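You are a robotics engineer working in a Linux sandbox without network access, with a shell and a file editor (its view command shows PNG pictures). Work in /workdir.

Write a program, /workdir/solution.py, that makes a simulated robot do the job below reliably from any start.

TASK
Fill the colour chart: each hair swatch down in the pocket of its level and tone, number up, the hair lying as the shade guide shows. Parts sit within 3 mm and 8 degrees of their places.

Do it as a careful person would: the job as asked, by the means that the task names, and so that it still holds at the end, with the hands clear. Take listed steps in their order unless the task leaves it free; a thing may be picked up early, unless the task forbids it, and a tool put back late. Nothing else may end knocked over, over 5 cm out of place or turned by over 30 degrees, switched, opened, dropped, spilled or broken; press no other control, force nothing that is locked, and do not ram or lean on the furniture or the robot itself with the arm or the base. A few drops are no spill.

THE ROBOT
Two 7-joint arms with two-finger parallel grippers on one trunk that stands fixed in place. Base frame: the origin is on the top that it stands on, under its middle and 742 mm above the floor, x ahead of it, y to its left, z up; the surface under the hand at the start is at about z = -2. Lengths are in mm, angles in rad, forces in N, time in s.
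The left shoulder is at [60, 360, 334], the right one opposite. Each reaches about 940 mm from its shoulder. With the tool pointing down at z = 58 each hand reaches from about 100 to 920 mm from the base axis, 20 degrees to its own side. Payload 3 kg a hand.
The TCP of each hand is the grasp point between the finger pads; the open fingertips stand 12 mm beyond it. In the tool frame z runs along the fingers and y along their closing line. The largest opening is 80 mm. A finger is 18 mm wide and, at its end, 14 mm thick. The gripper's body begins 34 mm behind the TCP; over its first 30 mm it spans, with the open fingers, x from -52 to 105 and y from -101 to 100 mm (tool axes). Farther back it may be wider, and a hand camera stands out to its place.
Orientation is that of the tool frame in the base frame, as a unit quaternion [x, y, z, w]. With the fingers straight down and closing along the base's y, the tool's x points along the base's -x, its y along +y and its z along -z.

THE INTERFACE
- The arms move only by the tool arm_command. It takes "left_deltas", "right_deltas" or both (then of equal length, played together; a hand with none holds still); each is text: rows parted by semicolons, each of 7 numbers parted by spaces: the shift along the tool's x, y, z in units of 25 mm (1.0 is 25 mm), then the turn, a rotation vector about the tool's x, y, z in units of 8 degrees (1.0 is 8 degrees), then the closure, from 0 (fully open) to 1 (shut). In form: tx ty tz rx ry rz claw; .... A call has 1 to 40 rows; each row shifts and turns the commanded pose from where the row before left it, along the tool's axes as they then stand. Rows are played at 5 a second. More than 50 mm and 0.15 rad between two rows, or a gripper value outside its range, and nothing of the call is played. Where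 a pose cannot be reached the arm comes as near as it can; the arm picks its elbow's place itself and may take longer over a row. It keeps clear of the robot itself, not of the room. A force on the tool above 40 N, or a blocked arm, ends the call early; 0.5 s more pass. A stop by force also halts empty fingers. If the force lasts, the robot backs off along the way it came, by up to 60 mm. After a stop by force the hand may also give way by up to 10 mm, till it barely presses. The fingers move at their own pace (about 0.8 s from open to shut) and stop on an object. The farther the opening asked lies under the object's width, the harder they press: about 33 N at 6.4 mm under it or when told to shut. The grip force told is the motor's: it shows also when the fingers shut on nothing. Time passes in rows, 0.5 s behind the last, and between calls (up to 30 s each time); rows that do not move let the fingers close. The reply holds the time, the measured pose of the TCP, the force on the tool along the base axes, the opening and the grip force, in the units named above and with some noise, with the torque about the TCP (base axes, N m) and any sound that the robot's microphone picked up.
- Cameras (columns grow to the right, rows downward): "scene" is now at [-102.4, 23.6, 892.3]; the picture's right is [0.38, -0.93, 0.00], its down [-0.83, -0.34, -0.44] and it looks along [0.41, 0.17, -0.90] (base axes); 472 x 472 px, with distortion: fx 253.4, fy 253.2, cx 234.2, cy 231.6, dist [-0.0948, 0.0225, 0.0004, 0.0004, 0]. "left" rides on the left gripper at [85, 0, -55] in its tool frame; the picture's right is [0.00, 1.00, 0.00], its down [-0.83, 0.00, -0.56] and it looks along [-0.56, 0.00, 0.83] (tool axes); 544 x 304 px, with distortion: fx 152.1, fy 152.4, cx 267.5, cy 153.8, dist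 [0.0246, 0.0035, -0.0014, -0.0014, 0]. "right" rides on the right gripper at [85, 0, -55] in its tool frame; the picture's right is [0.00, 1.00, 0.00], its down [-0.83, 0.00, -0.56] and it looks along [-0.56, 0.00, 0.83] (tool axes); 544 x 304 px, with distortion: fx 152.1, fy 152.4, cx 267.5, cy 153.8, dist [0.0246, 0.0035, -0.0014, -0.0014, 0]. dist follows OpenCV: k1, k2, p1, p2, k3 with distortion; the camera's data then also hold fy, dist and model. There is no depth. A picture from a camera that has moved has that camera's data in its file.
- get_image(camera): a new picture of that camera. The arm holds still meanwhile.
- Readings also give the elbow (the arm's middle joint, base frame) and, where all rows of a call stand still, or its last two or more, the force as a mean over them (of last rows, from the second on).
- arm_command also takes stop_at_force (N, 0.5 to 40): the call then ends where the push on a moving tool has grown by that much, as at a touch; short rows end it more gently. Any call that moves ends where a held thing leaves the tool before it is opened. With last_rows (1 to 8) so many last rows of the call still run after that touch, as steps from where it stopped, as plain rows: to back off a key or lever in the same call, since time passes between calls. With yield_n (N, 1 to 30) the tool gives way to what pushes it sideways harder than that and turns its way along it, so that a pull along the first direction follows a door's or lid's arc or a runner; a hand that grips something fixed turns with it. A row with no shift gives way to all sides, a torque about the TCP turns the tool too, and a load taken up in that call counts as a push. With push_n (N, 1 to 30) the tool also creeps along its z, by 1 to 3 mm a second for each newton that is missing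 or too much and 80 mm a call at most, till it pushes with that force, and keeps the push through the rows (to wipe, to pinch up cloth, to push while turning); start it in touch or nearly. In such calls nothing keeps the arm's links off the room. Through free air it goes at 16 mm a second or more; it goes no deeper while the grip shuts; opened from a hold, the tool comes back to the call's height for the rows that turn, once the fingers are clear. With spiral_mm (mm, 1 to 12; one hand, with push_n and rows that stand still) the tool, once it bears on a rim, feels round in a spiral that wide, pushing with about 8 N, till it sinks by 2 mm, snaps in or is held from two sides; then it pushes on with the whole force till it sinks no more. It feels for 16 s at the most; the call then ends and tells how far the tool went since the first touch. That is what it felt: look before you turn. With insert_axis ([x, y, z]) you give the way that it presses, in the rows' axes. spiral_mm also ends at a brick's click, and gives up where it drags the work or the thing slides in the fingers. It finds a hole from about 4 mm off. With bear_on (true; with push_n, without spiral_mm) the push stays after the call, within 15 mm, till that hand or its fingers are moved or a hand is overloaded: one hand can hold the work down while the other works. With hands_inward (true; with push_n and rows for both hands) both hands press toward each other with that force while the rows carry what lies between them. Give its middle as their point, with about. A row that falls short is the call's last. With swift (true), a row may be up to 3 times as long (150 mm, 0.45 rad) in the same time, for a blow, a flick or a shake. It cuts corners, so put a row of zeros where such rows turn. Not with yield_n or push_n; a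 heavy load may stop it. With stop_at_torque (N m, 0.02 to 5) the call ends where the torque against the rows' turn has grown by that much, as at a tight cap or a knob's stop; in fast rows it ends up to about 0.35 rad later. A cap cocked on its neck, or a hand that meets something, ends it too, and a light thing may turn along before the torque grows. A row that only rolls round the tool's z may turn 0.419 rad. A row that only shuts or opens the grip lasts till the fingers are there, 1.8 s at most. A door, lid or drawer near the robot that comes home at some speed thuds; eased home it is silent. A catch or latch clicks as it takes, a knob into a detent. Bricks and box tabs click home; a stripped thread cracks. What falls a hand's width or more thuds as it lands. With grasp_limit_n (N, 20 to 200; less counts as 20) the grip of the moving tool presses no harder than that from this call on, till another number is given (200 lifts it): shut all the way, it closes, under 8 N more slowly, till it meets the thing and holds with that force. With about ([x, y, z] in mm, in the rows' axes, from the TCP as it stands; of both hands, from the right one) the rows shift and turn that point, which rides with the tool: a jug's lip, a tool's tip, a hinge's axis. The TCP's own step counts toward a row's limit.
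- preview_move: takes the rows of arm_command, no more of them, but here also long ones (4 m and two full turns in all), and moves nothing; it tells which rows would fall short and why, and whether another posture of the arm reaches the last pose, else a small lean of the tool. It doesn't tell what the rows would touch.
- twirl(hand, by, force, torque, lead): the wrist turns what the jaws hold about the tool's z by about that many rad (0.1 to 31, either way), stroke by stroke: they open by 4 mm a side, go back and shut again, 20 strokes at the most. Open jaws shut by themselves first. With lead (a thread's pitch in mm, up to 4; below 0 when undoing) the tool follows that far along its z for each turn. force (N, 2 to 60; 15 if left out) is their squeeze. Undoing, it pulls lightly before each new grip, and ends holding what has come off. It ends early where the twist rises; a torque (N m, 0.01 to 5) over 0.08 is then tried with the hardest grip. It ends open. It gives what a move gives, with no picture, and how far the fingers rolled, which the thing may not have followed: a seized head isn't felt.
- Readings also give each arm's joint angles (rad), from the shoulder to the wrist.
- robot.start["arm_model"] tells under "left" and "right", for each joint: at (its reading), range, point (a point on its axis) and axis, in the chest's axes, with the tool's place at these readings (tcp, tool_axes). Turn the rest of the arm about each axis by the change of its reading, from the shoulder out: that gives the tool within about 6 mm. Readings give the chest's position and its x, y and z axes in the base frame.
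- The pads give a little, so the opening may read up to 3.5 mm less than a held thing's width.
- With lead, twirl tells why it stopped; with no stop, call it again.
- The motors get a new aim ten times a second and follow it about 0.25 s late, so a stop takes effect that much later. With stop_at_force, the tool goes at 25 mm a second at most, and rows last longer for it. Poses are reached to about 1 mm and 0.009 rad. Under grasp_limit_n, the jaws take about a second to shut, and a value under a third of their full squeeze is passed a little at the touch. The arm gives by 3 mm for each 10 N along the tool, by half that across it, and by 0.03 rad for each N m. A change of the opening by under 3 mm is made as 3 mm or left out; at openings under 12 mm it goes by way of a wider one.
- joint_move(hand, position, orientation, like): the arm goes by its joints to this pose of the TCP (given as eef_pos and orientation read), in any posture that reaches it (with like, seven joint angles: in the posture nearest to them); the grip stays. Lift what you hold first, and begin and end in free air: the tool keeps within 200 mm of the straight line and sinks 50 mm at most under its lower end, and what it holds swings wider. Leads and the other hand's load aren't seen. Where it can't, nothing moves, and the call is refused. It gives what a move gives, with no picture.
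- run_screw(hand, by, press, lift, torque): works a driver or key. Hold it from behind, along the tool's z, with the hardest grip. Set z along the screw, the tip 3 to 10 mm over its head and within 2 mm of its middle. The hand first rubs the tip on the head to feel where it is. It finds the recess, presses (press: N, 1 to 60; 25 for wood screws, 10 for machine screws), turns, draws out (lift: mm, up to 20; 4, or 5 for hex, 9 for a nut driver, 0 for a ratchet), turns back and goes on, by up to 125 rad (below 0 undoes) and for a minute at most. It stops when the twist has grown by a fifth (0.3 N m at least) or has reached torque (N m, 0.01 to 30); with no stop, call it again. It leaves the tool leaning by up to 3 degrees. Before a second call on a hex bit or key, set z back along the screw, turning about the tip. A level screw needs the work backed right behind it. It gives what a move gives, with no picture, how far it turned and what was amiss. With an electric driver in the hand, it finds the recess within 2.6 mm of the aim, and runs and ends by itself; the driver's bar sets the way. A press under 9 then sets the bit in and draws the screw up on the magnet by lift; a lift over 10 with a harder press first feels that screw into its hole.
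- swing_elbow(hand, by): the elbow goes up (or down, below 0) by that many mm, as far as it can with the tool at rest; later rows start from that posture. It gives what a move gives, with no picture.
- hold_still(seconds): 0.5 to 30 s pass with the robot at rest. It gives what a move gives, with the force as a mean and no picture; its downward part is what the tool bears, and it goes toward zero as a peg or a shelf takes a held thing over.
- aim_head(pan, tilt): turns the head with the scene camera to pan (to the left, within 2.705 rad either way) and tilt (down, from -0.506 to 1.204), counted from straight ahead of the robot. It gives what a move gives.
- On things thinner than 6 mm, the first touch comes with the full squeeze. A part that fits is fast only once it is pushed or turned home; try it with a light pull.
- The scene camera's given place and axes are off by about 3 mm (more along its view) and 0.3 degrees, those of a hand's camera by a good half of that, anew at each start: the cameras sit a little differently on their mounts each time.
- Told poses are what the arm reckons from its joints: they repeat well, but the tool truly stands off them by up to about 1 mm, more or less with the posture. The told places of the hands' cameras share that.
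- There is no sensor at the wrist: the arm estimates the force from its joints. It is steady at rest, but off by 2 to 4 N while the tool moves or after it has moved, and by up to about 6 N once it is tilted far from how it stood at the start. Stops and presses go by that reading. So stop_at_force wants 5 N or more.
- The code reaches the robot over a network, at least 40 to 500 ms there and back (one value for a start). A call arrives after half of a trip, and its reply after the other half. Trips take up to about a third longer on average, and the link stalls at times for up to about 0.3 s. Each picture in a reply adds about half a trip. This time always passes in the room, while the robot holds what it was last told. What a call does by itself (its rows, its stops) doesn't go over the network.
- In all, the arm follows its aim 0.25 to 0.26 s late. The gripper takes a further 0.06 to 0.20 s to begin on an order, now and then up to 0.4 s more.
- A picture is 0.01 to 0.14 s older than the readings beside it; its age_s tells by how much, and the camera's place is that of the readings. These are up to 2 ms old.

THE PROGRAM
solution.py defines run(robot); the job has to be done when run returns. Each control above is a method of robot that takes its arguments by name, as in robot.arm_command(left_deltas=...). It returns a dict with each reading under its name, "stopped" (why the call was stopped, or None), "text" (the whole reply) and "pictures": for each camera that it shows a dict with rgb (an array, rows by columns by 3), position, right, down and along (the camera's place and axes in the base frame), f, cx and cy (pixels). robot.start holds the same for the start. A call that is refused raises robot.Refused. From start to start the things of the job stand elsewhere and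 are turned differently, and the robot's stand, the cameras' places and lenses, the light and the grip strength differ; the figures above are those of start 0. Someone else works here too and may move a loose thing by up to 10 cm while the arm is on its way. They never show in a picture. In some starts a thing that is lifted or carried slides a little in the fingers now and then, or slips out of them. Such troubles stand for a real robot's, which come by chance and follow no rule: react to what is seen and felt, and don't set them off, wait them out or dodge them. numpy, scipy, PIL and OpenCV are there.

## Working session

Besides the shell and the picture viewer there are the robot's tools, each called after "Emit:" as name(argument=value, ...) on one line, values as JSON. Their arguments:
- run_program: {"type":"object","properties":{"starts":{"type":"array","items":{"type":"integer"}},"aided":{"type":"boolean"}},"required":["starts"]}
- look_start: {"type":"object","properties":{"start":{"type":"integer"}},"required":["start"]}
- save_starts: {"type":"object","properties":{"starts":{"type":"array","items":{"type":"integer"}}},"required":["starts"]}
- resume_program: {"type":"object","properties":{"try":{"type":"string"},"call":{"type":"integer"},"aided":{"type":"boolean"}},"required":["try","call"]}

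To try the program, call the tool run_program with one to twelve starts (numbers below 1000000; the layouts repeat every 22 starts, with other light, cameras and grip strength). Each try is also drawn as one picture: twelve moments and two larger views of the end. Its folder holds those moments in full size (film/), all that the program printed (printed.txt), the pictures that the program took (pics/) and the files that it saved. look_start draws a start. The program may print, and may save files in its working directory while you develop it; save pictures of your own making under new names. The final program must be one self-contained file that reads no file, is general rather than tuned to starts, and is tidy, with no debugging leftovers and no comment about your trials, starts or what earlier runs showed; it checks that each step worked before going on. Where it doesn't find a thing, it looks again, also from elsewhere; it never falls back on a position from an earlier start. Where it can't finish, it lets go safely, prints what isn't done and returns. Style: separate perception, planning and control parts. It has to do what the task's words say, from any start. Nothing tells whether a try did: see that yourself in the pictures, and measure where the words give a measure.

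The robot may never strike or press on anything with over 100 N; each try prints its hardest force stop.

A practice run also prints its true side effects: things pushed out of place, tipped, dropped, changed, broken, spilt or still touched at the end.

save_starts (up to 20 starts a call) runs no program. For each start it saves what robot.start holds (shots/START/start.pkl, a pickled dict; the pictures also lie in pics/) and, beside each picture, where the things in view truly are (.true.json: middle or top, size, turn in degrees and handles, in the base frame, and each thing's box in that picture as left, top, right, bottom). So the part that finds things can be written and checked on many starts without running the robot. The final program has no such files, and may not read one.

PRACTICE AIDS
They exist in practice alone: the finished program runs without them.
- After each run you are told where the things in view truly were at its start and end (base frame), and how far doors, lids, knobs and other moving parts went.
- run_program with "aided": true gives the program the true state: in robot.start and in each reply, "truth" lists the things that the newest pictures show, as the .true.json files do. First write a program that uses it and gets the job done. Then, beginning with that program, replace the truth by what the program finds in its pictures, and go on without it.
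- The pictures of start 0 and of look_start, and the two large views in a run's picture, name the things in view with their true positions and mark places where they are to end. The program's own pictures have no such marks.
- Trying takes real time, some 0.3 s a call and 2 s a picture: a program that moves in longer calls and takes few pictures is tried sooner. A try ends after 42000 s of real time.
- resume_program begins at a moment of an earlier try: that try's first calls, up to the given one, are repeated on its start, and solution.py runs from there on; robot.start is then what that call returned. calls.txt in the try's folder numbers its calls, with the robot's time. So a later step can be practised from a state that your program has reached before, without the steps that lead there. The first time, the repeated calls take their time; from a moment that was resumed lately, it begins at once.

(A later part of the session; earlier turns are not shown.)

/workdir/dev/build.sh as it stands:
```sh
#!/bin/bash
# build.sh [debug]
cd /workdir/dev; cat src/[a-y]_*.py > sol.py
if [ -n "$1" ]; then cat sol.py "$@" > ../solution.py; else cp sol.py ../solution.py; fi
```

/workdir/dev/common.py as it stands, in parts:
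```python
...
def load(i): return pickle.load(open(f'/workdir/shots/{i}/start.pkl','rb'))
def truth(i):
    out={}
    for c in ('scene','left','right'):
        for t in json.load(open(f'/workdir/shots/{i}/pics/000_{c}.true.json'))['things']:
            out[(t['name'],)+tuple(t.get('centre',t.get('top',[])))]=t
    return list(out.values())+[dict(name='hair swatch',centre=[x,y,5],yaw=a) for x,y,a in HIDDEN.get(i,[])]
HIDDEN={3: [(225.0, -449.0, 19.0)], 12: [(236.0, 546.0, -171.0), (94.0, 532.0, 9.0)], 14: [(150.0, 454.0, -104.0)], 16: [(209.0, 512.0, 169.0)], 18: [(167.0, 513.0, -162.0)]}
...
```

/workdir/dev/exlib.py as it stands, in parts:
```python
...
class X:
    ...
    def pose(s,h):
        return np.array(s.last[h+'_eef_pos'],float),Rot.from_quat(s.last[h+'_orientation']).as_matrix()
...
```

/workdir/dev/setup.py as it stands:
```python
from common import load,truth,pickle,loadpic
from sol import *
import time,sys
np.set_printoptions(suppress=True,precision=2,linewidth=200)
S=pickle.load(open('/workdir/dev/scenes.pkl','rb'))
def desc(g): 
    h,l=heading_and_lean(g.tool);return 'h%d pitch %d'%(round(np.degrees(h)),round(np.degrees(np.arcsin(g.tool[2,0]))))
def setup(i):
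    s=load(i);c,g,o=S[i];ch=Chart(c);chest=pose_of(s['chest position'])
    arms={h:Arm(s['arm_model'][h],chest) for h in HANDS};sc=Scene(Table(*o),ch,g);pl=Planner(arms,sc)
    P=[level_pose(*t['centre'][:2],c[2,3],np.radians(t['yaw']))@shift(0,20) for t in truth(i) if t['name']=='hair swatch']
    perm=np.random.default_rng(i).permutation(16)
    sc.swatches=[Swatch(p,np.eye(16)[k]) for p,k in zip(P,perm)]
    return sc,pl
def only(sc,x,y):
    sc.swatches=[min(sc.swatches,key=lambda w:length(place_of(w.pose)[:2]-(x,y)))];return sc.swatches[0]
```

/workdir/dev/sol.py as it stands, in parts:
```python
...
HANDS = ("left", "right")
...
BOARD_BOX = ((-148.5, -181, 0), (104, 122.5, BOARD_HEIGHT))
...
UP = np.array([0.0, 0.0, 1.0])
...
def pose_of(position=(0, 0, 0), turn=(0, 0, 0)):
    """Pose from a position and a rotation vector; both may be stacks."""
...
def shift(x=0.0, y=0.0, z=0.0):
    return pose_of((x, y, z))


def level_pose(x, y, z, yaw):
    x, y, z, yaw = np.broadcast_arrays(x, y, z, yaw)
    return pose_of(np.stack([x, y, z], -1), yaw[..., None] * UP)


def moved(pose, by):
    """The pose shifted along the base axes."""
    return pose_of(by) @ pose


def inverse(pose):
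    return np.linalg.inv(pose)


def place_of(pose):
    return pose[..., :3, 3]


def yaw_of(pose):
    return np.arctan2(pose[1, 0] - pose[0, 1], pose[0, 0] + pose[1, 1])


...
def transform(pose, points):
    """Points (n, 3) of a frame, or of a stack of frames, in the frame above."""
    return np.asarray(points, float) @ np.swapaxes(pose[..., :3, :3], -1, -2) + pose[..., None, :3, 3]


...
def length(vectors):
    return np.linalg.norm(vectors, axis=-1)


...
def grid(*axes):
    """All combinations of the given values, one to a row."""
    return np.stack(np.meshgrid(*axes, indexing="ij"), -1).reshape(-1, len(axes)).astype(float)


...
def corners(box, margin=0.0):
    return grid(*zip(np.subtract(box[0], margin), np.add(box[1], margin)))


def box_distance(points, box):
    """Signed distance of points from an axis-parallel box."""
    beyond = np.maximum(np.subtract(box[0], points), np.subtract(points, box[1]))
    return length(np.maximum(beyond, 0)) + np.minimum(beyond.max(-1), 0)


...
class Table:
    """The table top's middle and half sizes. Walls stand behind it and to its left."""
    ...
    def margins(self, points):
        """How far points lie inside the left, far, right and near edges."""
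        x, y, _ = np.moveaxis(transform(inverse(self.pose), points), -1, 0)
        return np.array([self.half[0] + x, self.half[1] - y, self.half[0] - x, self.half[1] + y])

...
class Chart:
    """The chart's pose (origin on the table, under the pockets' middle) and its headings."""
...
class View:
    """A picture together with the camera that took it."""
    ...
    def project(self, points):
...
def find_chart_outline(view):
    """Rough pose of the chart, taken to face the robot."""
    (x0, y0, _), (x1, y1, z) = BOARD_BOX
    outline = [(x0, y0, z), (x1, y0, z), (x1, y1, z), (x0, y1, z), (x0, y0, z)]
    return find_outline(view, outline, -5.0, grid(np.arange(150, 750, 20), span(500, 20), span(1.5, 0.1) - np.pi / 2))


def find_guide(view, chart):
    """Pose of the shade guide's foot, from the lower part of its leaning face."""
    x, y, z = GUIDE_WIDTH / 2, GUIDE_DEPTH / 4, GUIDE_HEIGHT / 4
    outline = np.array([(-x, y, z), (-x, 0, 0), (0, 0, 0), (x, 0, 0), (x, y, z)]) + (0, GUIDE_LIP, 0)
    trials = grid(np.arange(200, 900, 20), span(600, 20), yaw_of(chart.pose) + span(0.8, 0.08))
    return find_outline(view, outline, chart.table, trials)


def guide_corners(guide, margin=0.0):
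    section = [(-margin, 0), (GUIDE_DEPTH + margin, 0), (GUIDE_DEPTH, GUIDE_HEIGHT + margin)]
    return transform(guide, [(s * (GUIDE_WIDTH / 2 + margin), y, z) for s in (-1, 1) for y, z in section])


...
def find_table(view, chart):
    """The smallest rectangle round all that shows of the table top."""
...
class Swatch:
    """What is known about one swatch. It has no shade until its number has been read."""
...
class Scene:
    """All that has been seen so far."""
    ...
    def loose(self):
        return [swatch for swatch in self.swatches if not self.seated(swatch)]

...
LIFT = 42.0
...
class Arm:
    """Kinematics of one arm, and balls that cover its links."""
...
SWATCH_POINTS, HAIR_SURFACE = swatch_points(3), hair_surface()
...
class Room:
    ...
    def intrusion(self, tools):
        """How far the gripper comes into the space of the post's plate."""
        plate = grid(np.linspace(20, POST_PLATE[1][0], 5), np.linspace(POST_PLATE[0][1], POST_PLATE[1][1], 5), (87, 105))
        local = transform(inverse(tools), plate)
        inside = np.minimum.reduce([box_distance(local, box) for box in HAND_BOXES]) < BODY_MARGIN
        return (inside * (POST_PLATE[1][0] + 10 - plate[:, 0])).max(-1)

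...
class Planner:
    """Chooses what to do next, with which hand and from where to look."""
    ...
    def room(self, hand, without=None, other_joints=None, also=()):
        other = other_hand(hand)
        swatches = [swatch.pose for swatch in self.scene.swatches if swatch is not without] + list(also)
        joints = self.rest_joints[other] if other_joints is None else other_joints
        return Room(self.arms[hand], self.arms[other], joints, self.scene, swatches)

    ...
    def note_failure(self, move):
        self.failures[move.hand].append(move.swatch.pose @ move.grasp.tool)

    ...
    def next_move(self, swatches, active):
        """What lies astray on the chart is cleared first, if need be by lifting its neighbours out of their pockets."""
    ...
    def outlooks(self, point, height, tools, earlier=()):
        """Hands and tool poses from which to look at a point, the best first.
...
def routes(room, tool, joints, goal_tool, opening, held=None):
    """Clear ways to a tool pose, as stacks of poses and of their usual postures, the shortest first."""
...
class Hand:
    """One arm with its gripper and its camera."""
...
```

```bash
cd /workdir/dev; cat > t_scene2.py <<'EOF'
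from common import load,truth,pickle
from sol import *
import time,sys
np.set_printoptions(suppress=True,precision=0,linewidth=200)
S=pickle.load(open('scenes.pkl','rb'));ims=[];gs=[]
for i in range(int(sys.argv[1]),int(sys.argv[2])):
    s=load(i);t=time.time();v=View(s['pictures']['scene']);T=truth(i);c0,g0,o0=S[i%22]
    c=find_chart_outline(v)
    if c is None: print(i,'NO CHART');continue
    g=find_guide(v,Chart(c))
    if g is None: print(i,'NO GUIDE');continue
    o=find_table(v,Chart(c))
    chest=pose_of(s['chest position']);arms={h:Arm(s['arm_model'][h],chest) for h in HANDS};sc=Scene(o,Chart(c),g);pl=Planner(arms,sc)
    H={h:Hand(None,h,s) for h in HANDS};res=[]
    for h,oj in (('left',H['right'].joints),('right',pl.rest_joints['left'])):
        r=next(routes(pl.room(h,other_joints=oj),H[h].tool,H[h].joints,pl.rests[h],80),None);res.append(None if r is None else len(r[0]))
    print(i,'L%d'%(i%22),'chart',place_of(inverse(c0)@c)[:2],'%.1f'%np.degrees(yaw_of(inverse(c0)@c)),'guide',place_of(inverse(g0)@g)[:2],'%.1f'%np.degrees(yaw_of(inverse(g0)@g)),'table',o.margins(place_of(c0)[None])[:,0]-Table(*o0).margins(place_of(c0)[None])[:,0],res)
    im=s['pictures']['scene']['rgb'][:,:,::-1].copy()
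    for P in (transform(c,corners(BOARD_BOX)),guide_corners(g),transform(o.pose,grid((-1,1),(-1,1),[0])*(*o.half,0))):
        cv2.polylines(im,[cv2.convexHull(v.project(P).round().astype(np.int32))],True,(0,0,255))
    ims.append(cv2.resize(im[60:360,60:420],None,fx=.6,fy=.6,interpolation=cv2.INTER_AREA))
ims+= [ims[0]*0]*(-len(ims)%6)
cv2.imwrite('../tmp/s%s.png'%sys.argv[1],np.vstack([np.hstack(ims[r:r+6]) for r in range(0,len(ims),6)]))
EOF
./build.sh; export OMP_NUM_THREADS=1; (python3 t_scene2.py 1000 1030 > ../tmp/o1.txt 2>&1 & python3 t_scene2.py 1030 1060 > ../tmp/o2.txt 2>&1; wait); cat ../tmp/o1.txt ../tmp/o2.txt | sed 's/  */ /g; s/\. / /g; s/\.\]/]/g'
```

```text
1000 L10 chart [-4 9] -0.3 guide [-7 9] -0.4 table [ 9 4 -4 -3] [13, 8]
1001 L11 chart [ 2 -9] 0.3 guide [ 2 -12] -0.1 table [-14 -12 -6 8] [14, 8]
1002 L12 chart [-1 1] 0.2 guide [-3 1] 0.3 table [-3 5 -1 -5] [10, 13]
1003 L13 chart [4 6] 0.1 guide [4 6] -0.4 table [-2 4 8 -5] [15, 8]
1004 L14 chart [-1 3] 0.4 guide [2 3] 0.3 table [-5 5 3 -0] [11, 13]
1005 L15 chart [-3 5] 0.6 guide [-6 4] 0.3 table [ 3 -5 -10 -6] [16, 9]
1006 L16 chart [7 6] -0.2 guide [ 7 10] 0.2 table [ 3 10 11 -4] [11, 10]
1007 L17 chart [1 9] -0.2 guide [ 2 10] -0.3 table [ 2 13 7 -5] [11, 11]
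1008 L18 chart [-0 -2] 0.2 guide [-0 -1] 0.4 table [-2 3 12 3] [10, 13]
1009 L19 chart [ 4 -2] 0.2 guide [ 5 -6] 0.3 table [-13 -3 3 2] [10, 11]
1010 L20 chart [10 -0] -0.5 guide [13 1] -0.4 table [-22 1 12 -2] [15, 10]
1011 L21 chart [-18 4] -0.1 guide [-19 3] 0.0 table [ 16 6 -29 -6] [13, 7]
1012 L0 chart [-3 4] 0.5 guide [-7 9] 0.4 table [13 14 3 -2] [10, 12]
1013 L1 chart [-11 -2] 0.0 guide [-10 2] -0.1 table [26 6 -8 3] [13, 9]
1014 L2 chart [2 1] 0.6 guide [ 2 -0] 0.5 table [-1 -2 1 -3] [10, 11]
1015 L3 chart [ 4 -4] -0.0 guide [ 5 -5] -0.5 table [-4 -7 1 4] [14, 9]
1016 L4 chart [5 1] 0.2 guide [ 5 -0] 0.4 table [-4 4 8 1] [12, 9]
1017 L5 chart [5 4] 0.3 guide [6 6] 0.0 table [ 2 6 11 -2] [13, 8]
1018 L6 chart [2 4] 0.4 guide [0 8] 0.5 table [ 7 9 21 1] [17, 9]
1019 L7 chart [ -5 -10] -0.3 guide [ -2 -10] -0.2 table [ 5 -8 -6 11] [10, 13]
1020 L8 chart [ 5 -2] -0.3 guide [ 5 -1] -0.7 table [-5 -4 7 -1] [14, 9]
1021 L9 chart [49 45] 0.4 guide [51 40] 0.3 table [-60 37 42 -48] [15, 6]
1022 L10 chart [ 2 -1] -0.1 guide [ 1 -5] -0.1 table [ -8 -15 -7 -2] [14, 9]
1023 L11 chart [ -7 -13] 0.3 guide [ -6 -19] -0.1 table [ -9 -25 -23 9] [15, 8]
1024 L12 chart [-5 5] 0.0 guide [-5 7] 0.0 table [ 8 9 1 -3] [8, 14]
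1025 L13 chart [6 9] -0.1 guide [ 6 12] -0.1 table [ 1 16 18 -4] [16, 8]
1026 L14 chart [ 7 -1] -0.1 guide [16 -3] 0.0 table [-17 -3 8 3] [7, 14]
1027 L15 chart [-2 -0] 0.5 guide [-4 -3] 0.7 table [ -7 -15 -10 -6] [14, 8]
1028 L16 chart [ 5 -2] -0.5 guide [ 6 -1] -0.2 table [-9 -4 4 1] [10, 9]
1029 L17 chart [-0 16] 0.2 guide [-1 18] 0.4 table [ 8 19 6 -13] [12, 9]
1030 L18 chart [-2 4] 0.2 guide [-1 5] 0.0 table [ 0 2 4 -3] [10, 13]
1031 L19 chart [ 2 -2] 0.1 guide [ 3 -6] 0.4 table [-9 -6 6 4] [10, 10]
1032 L20 chart [ 2 -1] 0.1 guide [ 3 -0] 0.5 table [-13 1 4 -1] [15, 9]
1033 L21 chart [-9 2] 0.0 guide [-10 3] -0.1 table [ 10 4 -10 -0] [16, 8]
1034 L0 chart [-0 2] 0.1 guide [-5 2] 0.2 table [ 3 -0 -2 -3] [8, 12]
1035 L1 chart [-4 1] -0.1 guide [-4 8] -0.0 table [26 13 3 0] [12, 10]
1036 L2 chart [5 1] 0.5 guide [ 4 -0] 0.5 table [-1 -2 11 -0] [11, 8]
1037 L3 chart [-0 1] 0.1 guide [-1 1] 0.1 table [ 1 0 4 -0] [15, 7]
1038 L4 chart [-1 -9] 0.1 guide [ -0 -12] 0.2 table [ -2 -11 -8 5] [12, 9]
1039 L5 chart [-0 0] 0.5 guide [-0 1] 0.4 table [-0 -4 -3 -3] [13, 9]
1040 L6 chart [-7 -1] 0.2 guide [-9 -0] 0.0 table [12 1 -2 6] [15, 9]
1041 L7 chart [ -5 -11] -0.3 guide [ -3 -12] -0.4 table [ 10 -11 -2 14] [9, 12]
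1042 L8 chart [-2 -0] -0.3 guide [-2 -0] -0.8 table [ 5 -3 -3 -2] [14, 10]
1043 L9 chart [-3 -8] 0.4 guide [ -3 -10] 0.6 table [ 0 -15 -9 3] [12, 7]
1044 L10 chart [-9 -0] 0.2 guide [-11 -3] 0.0 table [ 5 -11 -17 -2] [14, 9]
1045 L11 chart [-1 -6] 0.5 guide [-1 -8] 0.4 table [ -7 -11 -5 7] [13, 7]
1046 L12 chart [-4 2] 0.1 guide [-4 4] 0.1 table [ 1 1 -1 -5] [10, 15]
1047 L13 chart [7 1] -0.0 guide [7 1] -0.1 table [-5 0 9 -2] [16, 7]
1048 L14 chart [9 6] 0.0 guide [17 2] 0.2 table [-28 3 3 -8] [8, 15]
1049 L15 chart [-5 -5] 0.4 guide [-7 -7] 0.2 table [ 3 -15 -10 4] [16, 9]
1050 L16 chart [12 4] -0.6 guide [13 7] -0.1 table [-7 5 18 -3] [11, 11]
1051 L17 chart [3 1] -0.0 guide [2 1] 0.2 table [-10 -1 5 -1] [13, 10]
1052 L18 chart [ 2 -9] -0.0 guide [ 4 -11] 0.0 table [-6 -3 7 7] [10, 10]
1053 L19 chart [-2 -2] 0.5 guide [-1 -4] 0.7 table [-5 -2 5 5] [10, 11]
1054 L20 chart [-3 1] -0.2 guide [-2 0] -0.0 table [-6 -1 -7 -5] [13, 7]
1055 L21 chart [-8 -2] -0.9 guide [-8 -2] -0.8 table [ 14 -1 -13 5] [15, 7]
1056 L0 chart [-1 -4] 0.1 guide [-5 -2] 0.2 table [ 7 1 -0 3] [8, 11]
1057 L1 chart [ -0 -11] 0.1 guide [-1 -9] -0.0 table [ 1 -11 -5 6] [10, 9]
1058 L2 chart [-2 -3] 0.4 guide [-2 -4] 0.0 table [ 4 -6 -8 -4] [13, 10]
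1059 L3 chart [-2 -7] 0.2 guide [-2 -8] -0.3 table [ 2 -13 -8 3] [14, 9]
```

```bash
cd /workdir/dev; cat > tmp1.py <<'EOF'
from common import *
np.set_printoptions(suppress=True,precision=0,linewidth=200)
for i in range(1000,1060):
    A=[t for t in truth(i) if t['name']=='hair swatch'];B=[t for t in truth(i%22) if t['name']=='hair swatch']
    d=[]
    for a in A:
        m=[np.subtract(a['centre'],b['centre']) for b in B if abs(a['yaw']-b['yaw'])<1.1]
        d+=m
    d=np.median(d,0)
    if abs(d[:2]).max()>1: print(i,i%22,d,len(A))
print([(t['centre'],t['yaw']) for t in truth(1021)])
print([(t['centre'],t['yaw']) for t in truth(9)])
EOF
python3 tmp1.py
```

```text
1021 9 [ 49. -51.  -3.] 16
[([468.0, -237.0, 5.0], 141.0), ([320.0, -448.0, 5.0], -96.0), ([522.0, -126.0, 5.0], -8.0), ([234.0, -273.0, 5.0], -12.0), ([311.0, 134.0, 5.0], 136.0), ([106.0, -135.0, 5.0], -7.0), ([415.0, -374.0, 5.0], -35.0), ([498.0, 237.0, 5.0], -85.0), ([430.0, 291.0, 5.0], 108.0), ([500.0, 159.0, 5.0], 167.0), ([162.0, -261.0, 5.0], 126.0), ([247.0, 289.0, 5.0], 172.0), ([317.0, -329.0, 5.0], -5.0), ([329.0, 214.0, 5.0], -128.0), ([342.0, -254.0, 5.0], 20.0), ([134.0, 160.0, 5.0], 173.0)]
[([419.0, -186.0, 8.0], 141.0), ([270.0, -397.0, 8.0], -96.0), ([472.0, -76.0, 8.0], -8.0), ([185.0, -222.0, 8.0], -12.0), ([262.0, 185.0, 8.0], 136.0), ([57.0, -84.0, 8.0], -7.0), ([366.0, -323.0, 8.0], -35.0), ([449.0, 288.0, 8.0], -85.0), ([381.0, 342.0, 8.0], 108.0), ([450.0, 210.0, 8.0], 167.0), ([113.0, -210.0, 8.0], 126.0), ([198.0, 340.0, 8.0], 172.0), ([268.0, -278.0, 8.0], -5.0), ([280.0, 265.0, 8.0], -128.0), ([293.0, -204.0, 8.0], 20.0), ([84.0, 211.0, 8.0], 173.0)]
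```

View /workdir/tmp/s1000.png

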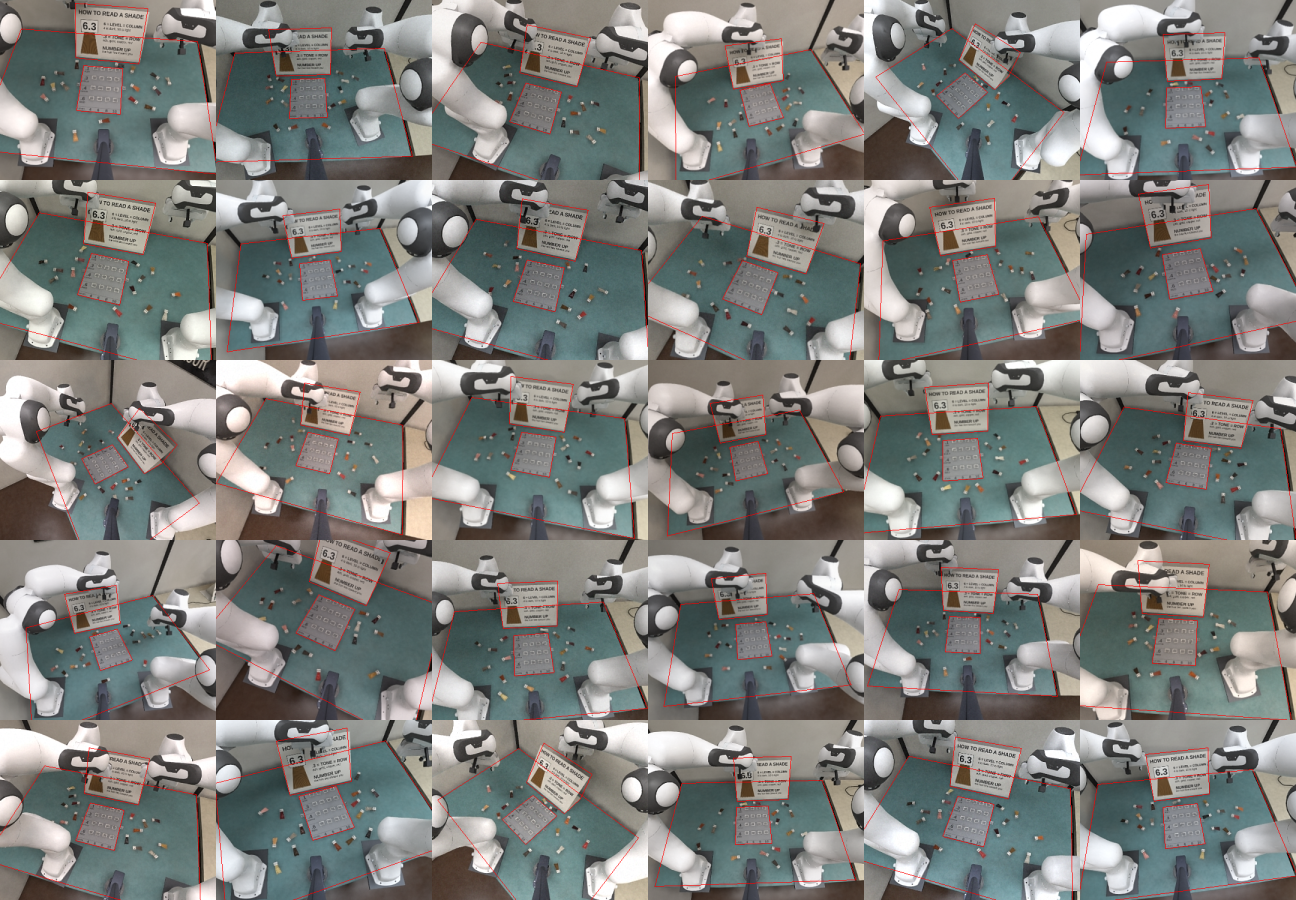

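```bash
cd /workdir/dev; cat t_plan.py; cat gaps.py | head -30; cat > tmp1.py <<'EOF'
from setup import *
R=[]
for i in list(range(22))+[1021]:
    c,g,o=S[i%22]
    if i>100: g=moved(g,(49,-51,0));c=moved(c,(49,-51,0))
    for t in truth(i):
        if t['name']!='hair swatch': continue
        p=np.array(t['centre']);P=level_pose(*p[:2],0,np.radians(t['yaw']))@shift(0,20)
        q=transform(inverse(g),[p])[0];k=transform(inverse(c),[p])[0]
        R.append((i,*p[:2],min(length(p[:2]-(60,360)),length(p[:2]-(60,-360))),length(p[:2]),q[0],q[1],k[0],k[1]))
R=np.array(R);np.set_printoptions(precision=0)
print('feet',R[np.argsort(R[:,3])[:14],:4].tolist().__repr__().replace('.0','')[:900])
print('post',R[np.argsort(R[:,4])[:10]][:,[0,1,2,4]].round().astype(int).tolist())
m=abs(R[:,5])<220;print('guide',np.sort(R[m,6])[-8:]);print('chart frame x',R[:,7].min(),R[:,7].max(),'y',R[:,8].min(),R[:,8].max())
print([(i,place_of(S[i][0])[:2].round().astype(int).tolist(),int(np.degrees(yaw_of(S[i][0])))) for i in range(22)])
EOF
OMP_NUM_THREADS=1 python3 tmp1.py
```

```text
from common import load,truth,pickle
from sol import *
import time,sys
np.set_printoptions(suppress=True,precision=2,linewidth=200)
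rng=np.random.default_rng(0);S=pickle.load(open('scenes.pkl','rb'));n=collections.Counter()
def desc(g): 
    h,l=heading_and_lean(g.tool);return 'h%d pitch %d'%(round(np.degrees(h)),round(np.degrees(np.arcsin(g.tool[2,0]))))
for i in map(int,sys.argv[1:]):
    s=load(i);c,g,o=S[i];ch=Chart(c);chest=pose_of(s['chest position']);t0=time.time()
    arms={h:Arm(s['arm_model'][h],chest) for h in HANDS};sc=Scene(Table(*o),ch,g);pl=Planner(arms,sc)
    P=[level_pose(*t['centre'][:2],c[2,3],np.radians(t['yaw']))@shift(0,20) for t in truth(i) if t['name']=='hair swatch']
    perm=np.random.default_rng(i).permutation(16)
    sc.swatches=[Swatch(p,np.eye(16)[k]) for p,k in zip(P,perm)]
    tools={h:pose_of(s[h+'_eef_pos'],Rotation.from_quat(s[h+'_orientation']).as_rotvec()) for h in HANDS};J={h:np.array(s[h+'_joint angles']) for h in HANDS};rows=[0]
    def go(h,goal,op,sw=None,held=None):
        t=time.time();r=next(routes(pl.room(h,sw,J[other_hand(h)]),tools[h],J[h],goal,op,held),None)
        if r is None or time.time()-t>2: print('    ROUTE',r is not None,h,place_of(tools[h]),place_of(goal),'%.1fs'%(time.time()-t))
        if r is not None:
            r,q=r;rows[0]+=len(r);n['elbow']+=safe_stretch(pl.room(h,sw,J[other_hand(h)]),J[h],r,q)<len(r)-1
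            for a,b in zip(r,r[1:]): assert length(turn_between(a,b))<.149
            if held is not None and r[:,2,3].max()>c[2,3]+90: print('    high carry',r[:,2,3].max().round())
        tools[h]=goal;J[h]=arms[h].solve(goal[None])[0][0]
    for h in HANDS: go(h,pl.rests[h],80)
    for sw in sc.swatches:
        if not pl.outlooks(place_of(sw.pose)+18*UP,65,tools): print('no outlook',place_of(sw.pose))
    act=None
    for k in range(28):
        if not sc.loose():break
        m=pl.next_move(sc.swatches,act);n[m.kind]+=1
        if m.kind is None: print('   STUCK',[(place_of(w.pose).round(),np.degrees(yaw_of(w.pose)).round()) for w in sc.loose()]);break
        if m.cost>EASY or m.kind!='insert': print('  ',m.kind,m.hand,'%.1f'%m.cost,place_of(m.swatch.pose)[:2].round(),np.degrees(yaw_of(m.swatch.pose)).round(),desc(m.grasp),m.grasp.opening,'y%d z%d'%tuple(m.grasp.tool[1:3,3]),(place_of(m.target)-place_of(m.swatch.pose))[:2].round(),'INTR'*int(pl.room(m.hand).intrusion((m.swatch.pose@m.grasp.tool)[None])[0]>0))
        if act and act!=m.hand: go(act,pl.rests[act],32)
        act=m.hand;go(act,moved(m.swatch.pose@m.grasp.tool,LIFT*UP),32)
        goal=moved(m.target@m.grasp.tool,(LIFT-10*(m.kind=='insert'))*UP)
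        if m.kind in('push','drag','tug'): tools[act]=goal;J[act]=arms[act].solve(goal[None])[0][0]
        else: go(act,goal,20,m.swatch,inverse(m.grasp.tool))
        m.swatch.pose=m.target
        for _ in range(20*(m.kind=='push')):
            P=m.target@level_pose(*rng.normal(0,6,2)-(0,10),0,rng.normal(0,.5))@shift(y=10)
            if pl.room(act,m.swatch).ground_slack(P[None])[0]>0: m.swatch.pose=P;break
    print('L',i,'moves',k,'rows',rows,'%.0fs'%(time.time()-t0),flush=True)
print(n)
from setup import *
def gaps(arm,other,qo,T,q,op=80):
    G={}
    B=arm.balls(q);sets={'post':POST_BALLS,'ofoot':other.foot,'foot':arm.foot,'oarm':other.hull(qo),'upper':with_radius(B[:6],arm.radii[:6]),'fore':with_radius(B[8:15],arm.radii[8:15])}
    for k,balls in sets.items():
        loc=transform(inverse(T),balls[:,:3])
        for n,b in zip(('body','cam','brk','box'),HAND_BOXES): g=box_distance(loc,b)-balls[:,3];G[n+'-'+k+str(g.argmin())]=g.min()
        G['fing-'+k]=min((box_distance(loc,b)-balls[:,3]).min() for b in finger_boxes(op))
        if k!='fore':
            g=length(B[11:,None]-balls[:,:3])-balls[:,3]-arm.radii[11:,None];i,j=np.unravel_index(g.argmin(),g.shape);G['ball%d-%s%d'%(i+11,k,j)]=g.min()
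    return ' '.join('%s:%d'%kv for kv in sorted(G.items(),key=lambda kv:kv[1])[:5])
if __name__=='__main__':
  for L,xy,cands in ((20,(80,253),[(-160,52)]),(15,(170,358),[(100,52),(40,52),(-100,-35)])):
    sc,pl=setup(L);sw=only(sc,*xy)
    for h in HANDS:
      arm=pl.arms[h];o=other_hand(h)
      for g in draggers(0.,80):
        if desc(g) in ['h%d pitch %d'%c for c in cands] and np.isfinite(visit_costs(pl.room(h,sw),sw.pose,[g])).all():
          for z in (0,42,70):
            T=moved(sw.pose@g.tool,z*UP);q=arm.solve(T[None])[0][0];print(L,h,desc(g),place_of(T).round(),q,gaps(arm,pl.arms[o],pl.rest_joints[o],T,q))
  print(arm.low,arm.high)
feet [[20, 62, 247, 1131769772916099], [21, 128, 256, 124.25779653607253], [15, 189, 365, 129968628588627], [14, 150, 454, 130.13838787997952], [0, 39, 228, 133.6600164596728], [9, 198, 340, 139.44174410842686], [20, 143, 246, 1411418368376991], [1021, 162, -261, 142.1442928857856], [19, 182, -287, 142.1724305201258], [13, 200, -316, 146.75149062275312], [3, 116, 224, 1477821048680188], [16, 146, 239, 148.44864431849825], [16, 189, -283, 150.23315213360866], [9, 84, 211, 150.9205088780183]]
post [[0, 93, -4, 93], [7, 58, 74, 94], [14, 35, -90, 97], [9, 57, -84, 102], [6, 111, -26, 114], [20, 92, 71, 116], [8, 118, 26, 121], [21, 116, 37, 122], [11, 79, -108, 134], [19, 120, 74, 141]]
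guide [-39. -39. -37. -36. -34. -32. -31. -31.]
chart frame x -466.5771122248352 433.4378128073648 y -354.2876633047652 229.3887741707387
[(0, [358, 126], -134), (1, [414, 22], -100), (2, [410, 3], -100), (3, [383, -32], -83), (4, [396, -23], -91), (5, [404, 1], -94), (6, [400, -90], -75), (7, [420, 103], -98), (8, [383, -39], -90), (9, [328, -34], -91), (10, [372, -7], -95), (11, [347, -79], -105), (12, [379, 197], -83), (13, [392, -86], -77), (14, [354, 133], -123), (15, [380, -42], -90), (16, [400, 75], -94), (17, [331, -53], -88), (18, [394, 105], -88), (19, [397, 50], -104), (20, [344, -61], -79), (21, [404, -43], -78)]
```

```bash
cd /workdir/dev; cat > t_cover.py <<'EOF'
from setup import *
def case(seed):
    rng=np.random.default_rng(seed);zone=('foot','foot','post','guide')[seed%4]
    while True:
        L=int(rng.integers(22));sc,pl=setup(L);a=rng.uniform(-np.pi,np.pi);d=np.array([np.cos(a),np.sin(a),0])
        p={'foot':(60,rng.choice([-360,360]),0)+rng.uniform(110,160)*d,'post':rng.uniform(90,125)*d,'guide':transform(sc.guide,[(rng.uniform(-220,220),-rng.uniform(30,45),0)])[0]}[zone]
        k=transform(inverse(sc.chart.pose),[p])[0]
        P=level_pose(*p[:2],sc.chart.table,rng.uniform(-np.pi,np.pi))@shift(0,20)
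        pts=transform(P,SWATCH_POINTS*(1,1,0)+UP)
        if abs(k[0])<470 and -355<k[1]<235 and p[0]>30 and box_distance(transform(inverse(sc.chart.pose),pts),BOARD_BOX).min()>8: break
    sc.swatches=[Swatch(P,np.eye(16)[rng.integers(16)])]
    return rng,zone,L,p,sc,pl
if __name__=='__main__':
  for seed in eval(sys.argv[1]):
    rng,zone,L,p,sc,pl=case(seed);sw=sc.swatches[0];y0=np.degrees(yaw_of(sw.pose));log=[];t0=time.time()
    if not pl.outlooks(place_of(sw.pose)+18*UP,65,pl.rests): log.append('NOLOOK')
    for k in range(8):
        if not sc.loose(): break
        m=pl.next_move(sc.swatches,None)
        if m.kind is None: log.append('STUCK');break
        h=m.hand;r=next(routes(pl.room(h),pl.rests[h],pl.rest_joints[h],moved(sw.pose@m.grasp.tool,LIFT*UP),m.grasp.opening),None)
        if r is None: log.append('NOROUTE');pl.note_failure(m);continue
        log.append('%s%d'%(m.kind[0],m.cost)+'*'*int(pl.room(m.hand).intrusion((sw.pose@m.grasp.tool)[None])[0]>0)+('@%d,%d'%tuple(m.target[:2,3]))*(len(sys.argv)>2));sw.pose=m.target
    else: log.append('LONG')
    print(seed,zone,'L%d'%L,p[:2].round().astype(int).tolist(),int(y0),' '.join(log),flush=True)
EOF
export OMP_NUM_THREADS=1; (timeout 560 python3 t_cover.py 'range(0,80)' > ../tmp/o1.txt 2>&1 & timeout 560 python3 t_cover.py 'range(80,160)' > ../tmp/o2.txt 2>&1; wait); cat ../tmp/o1.txt ../tmp/o2.txt | wc -l; cat ../tmp/o1.txt ../tmp/o2.txt | grep 'STUCK\|LONG\|NO\|Error'; cat ../tmp/o1.txt ../tmp/o2.txt | awk '{print $2, NF-6}' | sort | uniq -c
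```

```text
160
93 foot L4 [50, -249] 69 STUCK
100 foot L16 [162, 431] 104 NOLOOK d18 r6 i0
156 foot L14 [37, 248] 134 STUCK
      6 foot 1
     52 foot 2
     19 foot 3
      3 foot 4
     10 guide 1
     29 guide 2
      1 guide 3
      5 post 1
     34 post 2
      1 post 3
```

```bash
cd /workdir/dev; cat > lint.py <<'EOF'
import ast,re,collections,sys
src=open('/workdir/dev/sol.py').read();tree=ast.parse(src)
uses=collections.Counter()
for n in ast.walk(tree):
    if isinstance(n,ast.Name) and isinstance(n.ctx,ast.Load): uses[n.id]+=1
    if isinstance(n,ast.Attribute) and isinstance(n.ctx,ast.Load): uses[n.attr]+=1
for n in ast.walk(tree):
    if isinstance(n,(ast.FunctionDef,ast.ClassDef)) and not uses[n.name] and not n.name.startswith('__'): print('unused def',n.name)
    if isinstance(n,ast.Attribute) and isinstance(n.ctx,ast.Store) and not uses[n.attr]: print('unused attr',n.attr)
    if isinstance(n,ast.alias) and not uses[(n.asname or n.name)]: print('unused import',n.name)
    if isinstance(n,ast.FunctionDef):
        loads={m.id for m in ast.walk(n) if isinstance(m,ast.Name) and isinstance(m.ctx,ast.Load)}
        for m in ast.walk(n):
            name=m.id if isinstance(m,ast.Name) and isinstance(m.ctx,ast.Store) else m.arg if isinstance(m,ast.arg) else None
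            if name and name not in loads and name not in('_','self'): print('unused local',n.name,name)
for n in tree.body:
    if isinstance(n,ast.Assign):
        for m in ast.walk(n):
            if isinstance(m,ast.Name) and isinstance(m.ctx,ast.Store) and not uses[m.id]: print('unused const',m.id)
print('long lines',sum(len(l)>120 for l in src.split('\n')),'of',src.count('\n'))
EOF
python3 lint.py; cat ed.py; python3 -c "import black" ; python3 -c "import autopep8"; python3 --version; awk 'length>120 {print FILENAME":"FNR": "$0}' src/[ab]*.py | cut -c5-
```

```text
unused def run
long lines 40 of 2172
def edit(f,*pairs):
    p='/workdir/dev/src/'+[n for n in __import__('os').listdir('/workdir/dev/src') if n.startswith(f+'_')][0] if len(f)==1 else f
    s=open(p).read()
    for a,b in zip(pairs[::2],pairs[1::2]):
        if isinstance(a,tuple):
            assert s.count(a[0])==1,(s.count(a[0]),a[0]);i=s.index(a[0]);j=s.index(a[1],i+1) if a[1] else len(s);s=s[:i]+b+s[j:]
        else:
            assert s.count(a)==1,(s.count(a),a);s=s.replace(a,b)
    open(p,'w').write(s)
Python 3.13.15
a_geometry.py:37: HAIR_SECTIONS = np.array([(-9, 11, 7, 3), (-18, 10.5, 8.8, 2.8), (-27, 8.5, 10.5, 2.4), (-36, 6, 11.7, 2), (-45, 3, 12.3, 1.4)])
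a_geometry.py:182:         return np.minimum.reduce([left + SIDE_GAP, far, np.maximum(right + 2 * SIDE_GAP, points[..., 2] - DESK_CLUTTER)])
b_perception.py:8:     "0": [(278, 402, 173, 243, 0, 180, 60), (278, 286, 173, 243, 180, 360, 60), (110, 286, 110, 402, 74), (446, 286, 446, 402, 74)],
b_perception.py:218:         line = np.array([(half, inner, tip), (half, outer, tip), (half, outer, top), (-half, outer, top), (-half, inner, top)])
b_perception.py:401:     poses = [refine(start, (3, 3, 1 + 10 * lean, lean, lean, 0.2), number_clues([view], shade)) for shade, start in starts]
b_perception.py:424:     return NUMBER.in_sight(view, pose @ NUMBER_PLACE, 0.9 + spare) and view.sharpness(pose @ NUMBER_PLACE) > LEGIBLE + spare
b_perception.py:499:             middles = np.clip((pixels[:, :, 1:] + pixels[:, :, :-1] + 1) / 2, 0, np.array(edges.shape[::-1]) - 1).astype(int)
b_perception.py:609:         return length(block_middle(self.pose) - block_middle(pose)) < distance and length(turn_between(self.pose, pose)) < angle
b_perception.py:643:         raised = [swatch for swatch in self.loose() if not swatch.level or swatch.pose[2, 3] > self.chart.table + BOARD_HEIGHT / 2]
b_perception.py:644:         return [swatch for swatch in raised if self.chart.floor(transform(swatch.pose, corners(SWATCH_BOX))).max() > self.chart.table]
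b_perception.py:647:         return sorted((swatch for swatch in self.swatches if swatch.distance(point) < distance), key=lambda swatch: swatch.distance(point))
b_perception.py:692:         free = (self.table.edge_distance(points) > 30) & (self.chart.floor(points) == self.chart.table) & (points[..., 0] > -100)Traceback (most recent call last):
  File "<string>", line 1, in <module>
    import black
ModuleNotFoundError: No module named 'black'
Traceback (most recent call last):
  File "<string>", line 1, in <module>
    import autopep8
ModuleNotFoundError: No module named 'autopep8'
```

```bash
cd /workdir/dev; awk 'length>120 {print FNR": "$0}' src/[cde]*.py
```

```text
196:         self.things = np.vstack([with_radius(transform(guide, edges), GUIDE_MARGIN), with_radius(np.vstack(low), 0), POST_FOOT])
207:         return np.minimum.reduce([box_distance(on_chart, BOARD_BOX), box_distance(on_chart, TABS_BOX), self.tall_distance(points)])
225:         space = np.minimum((length(points[:, None, :2] - robot[:, :2]) - robot[:, 3]).min(1), self.tall_distance(points))
226:         return points[(space > 110) & (self.fixture_distance(points) > 30) & (self.chart.floor(points) == self.chart.table) & (points[:, 0] > 150)]
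253:         gaps += [(length(balls[:, wrist, None] - self.own_foot[:, :3]) - self.own_foot[:, 3]).min(-1) - arm.radii[wrist]]
258:         plate = grid(np.linspace(20, POST_PLATE[1][0], 5), np.linspace(POST_PLATE[0][1], POST_PLATE[1][1], 5), (87, 105))
294:     return pose_of(point + height * UP) @ pointing_down(heading) @ pose_of(turn=(0, pitch, 0)) @ shift(z=depth - FINGERTIP)
320:             if gap_to(grasp.tool, SWATCH_POINTS, HAND_BOXES) > 3 and gap_to(grasp.tool, HAIR_SURFACE, finger_boxes(grasp.width)) > 0]
392:         grasps += [Grasp(tool, 0, opening, 2 * abs(pitch) + abs(slant) + 0.5 * (opening > 0)) for tool in tools[clear][:1]]
402:     for point, side, (heading, pitch) in itertools.product(((0, -19, 13), (0, -24, 12)), finger_offsets(opening), angles):
403:         tool = moved(pointing_down(heading), point) @ pose_of(turn=(0, pitch, 0)) @ shift(9 * np.sign(pitch), side, -FINGERTIP)
508:         others = [transform(other.pose, [BLOCK_MIDDLE, (0, -40, 4)]) for other in self.scene.astray() if other is not swatch]
520:         for point in sorted(points, key=lambda point: length(point - near) + 0.5 * length(point - place_of(chart.pose))):
531:         places = rested(self.free_places(room, near) @ turned(swatch.pose, grasp), room.chart.table + 3 * (not swatch.level))
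534:         return [Move(costs[i], "relay", swatch, hand, grasp, places[i]) for i in np.argsort(costs) if np.isfinite(costs[i])]
574:                     best = cheapest([best] + [Move(cost + SLIDE_COSTS[kind] + 0.7 * start + 0.3 * way, kind, swatch, hand, grasp, lane[-1])
581:         ready = [swatch for swatch in swatches if swatch.level and not scene.seated(swatch) and self.pocket_free(swatch)]
599:         neighbours = [[other] for swatch in astray for other in scene.near(block_middle(swatch.pose), NEIGHBOURHOOD) if other not in astray]
626:         heading, pitch, ahead, aside, far = grid(np.arange(12) * np.pi / 6, span(0.6, 0.3), (65, 20), sideways, (1, 1.4)).T
680:         gaps = [reached - 0.5, room.finger_slack(tools, opening) - 12, room.body_slack(tools, postures) - 4, -room.intrusion(tools)]
715:     safe = (room.body_slack(tools, tracked) > np.minimum(room.body_slack(tools, postures) - 3, 5)) & (stray < MOST_STRAY)
50:             row = (*place_of(inverse(before) @ after) / 25, *np.degrees(turn_between(before, after)) / 8, 1 - self.opening / FULL_OPENING)
83:         return self.follow(np.vstack([straight_line(self.aim, above, 5), straight_line(above, goal, step)]), stop_at_force=TOUCH_FORCE)
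91:         return not self.descend(moved(goal, -(doubt + 3) * UP), 2 * doubt + 4, 1.5) and abs(self.height_over(goal)) < doubt
155:                     self.readings.update(self.robot.joint_move(hand=self.name, position=position, orientation=orientation, like=like))
16:         chest = pose_of(readings["chest position"], Rotation.from_matrix(np.transpose(readings["chest axes"])).as_rotvec())
162:             whole, partial = ([spot for spot in spots if length(spot - point) < 250] for spots in self.scene.spots(view))
212:         if swatch.shade != planned.shade or swatch.level < planned.level or not planned.lies_at(change @ planned.pose, 7, 0.15):
```

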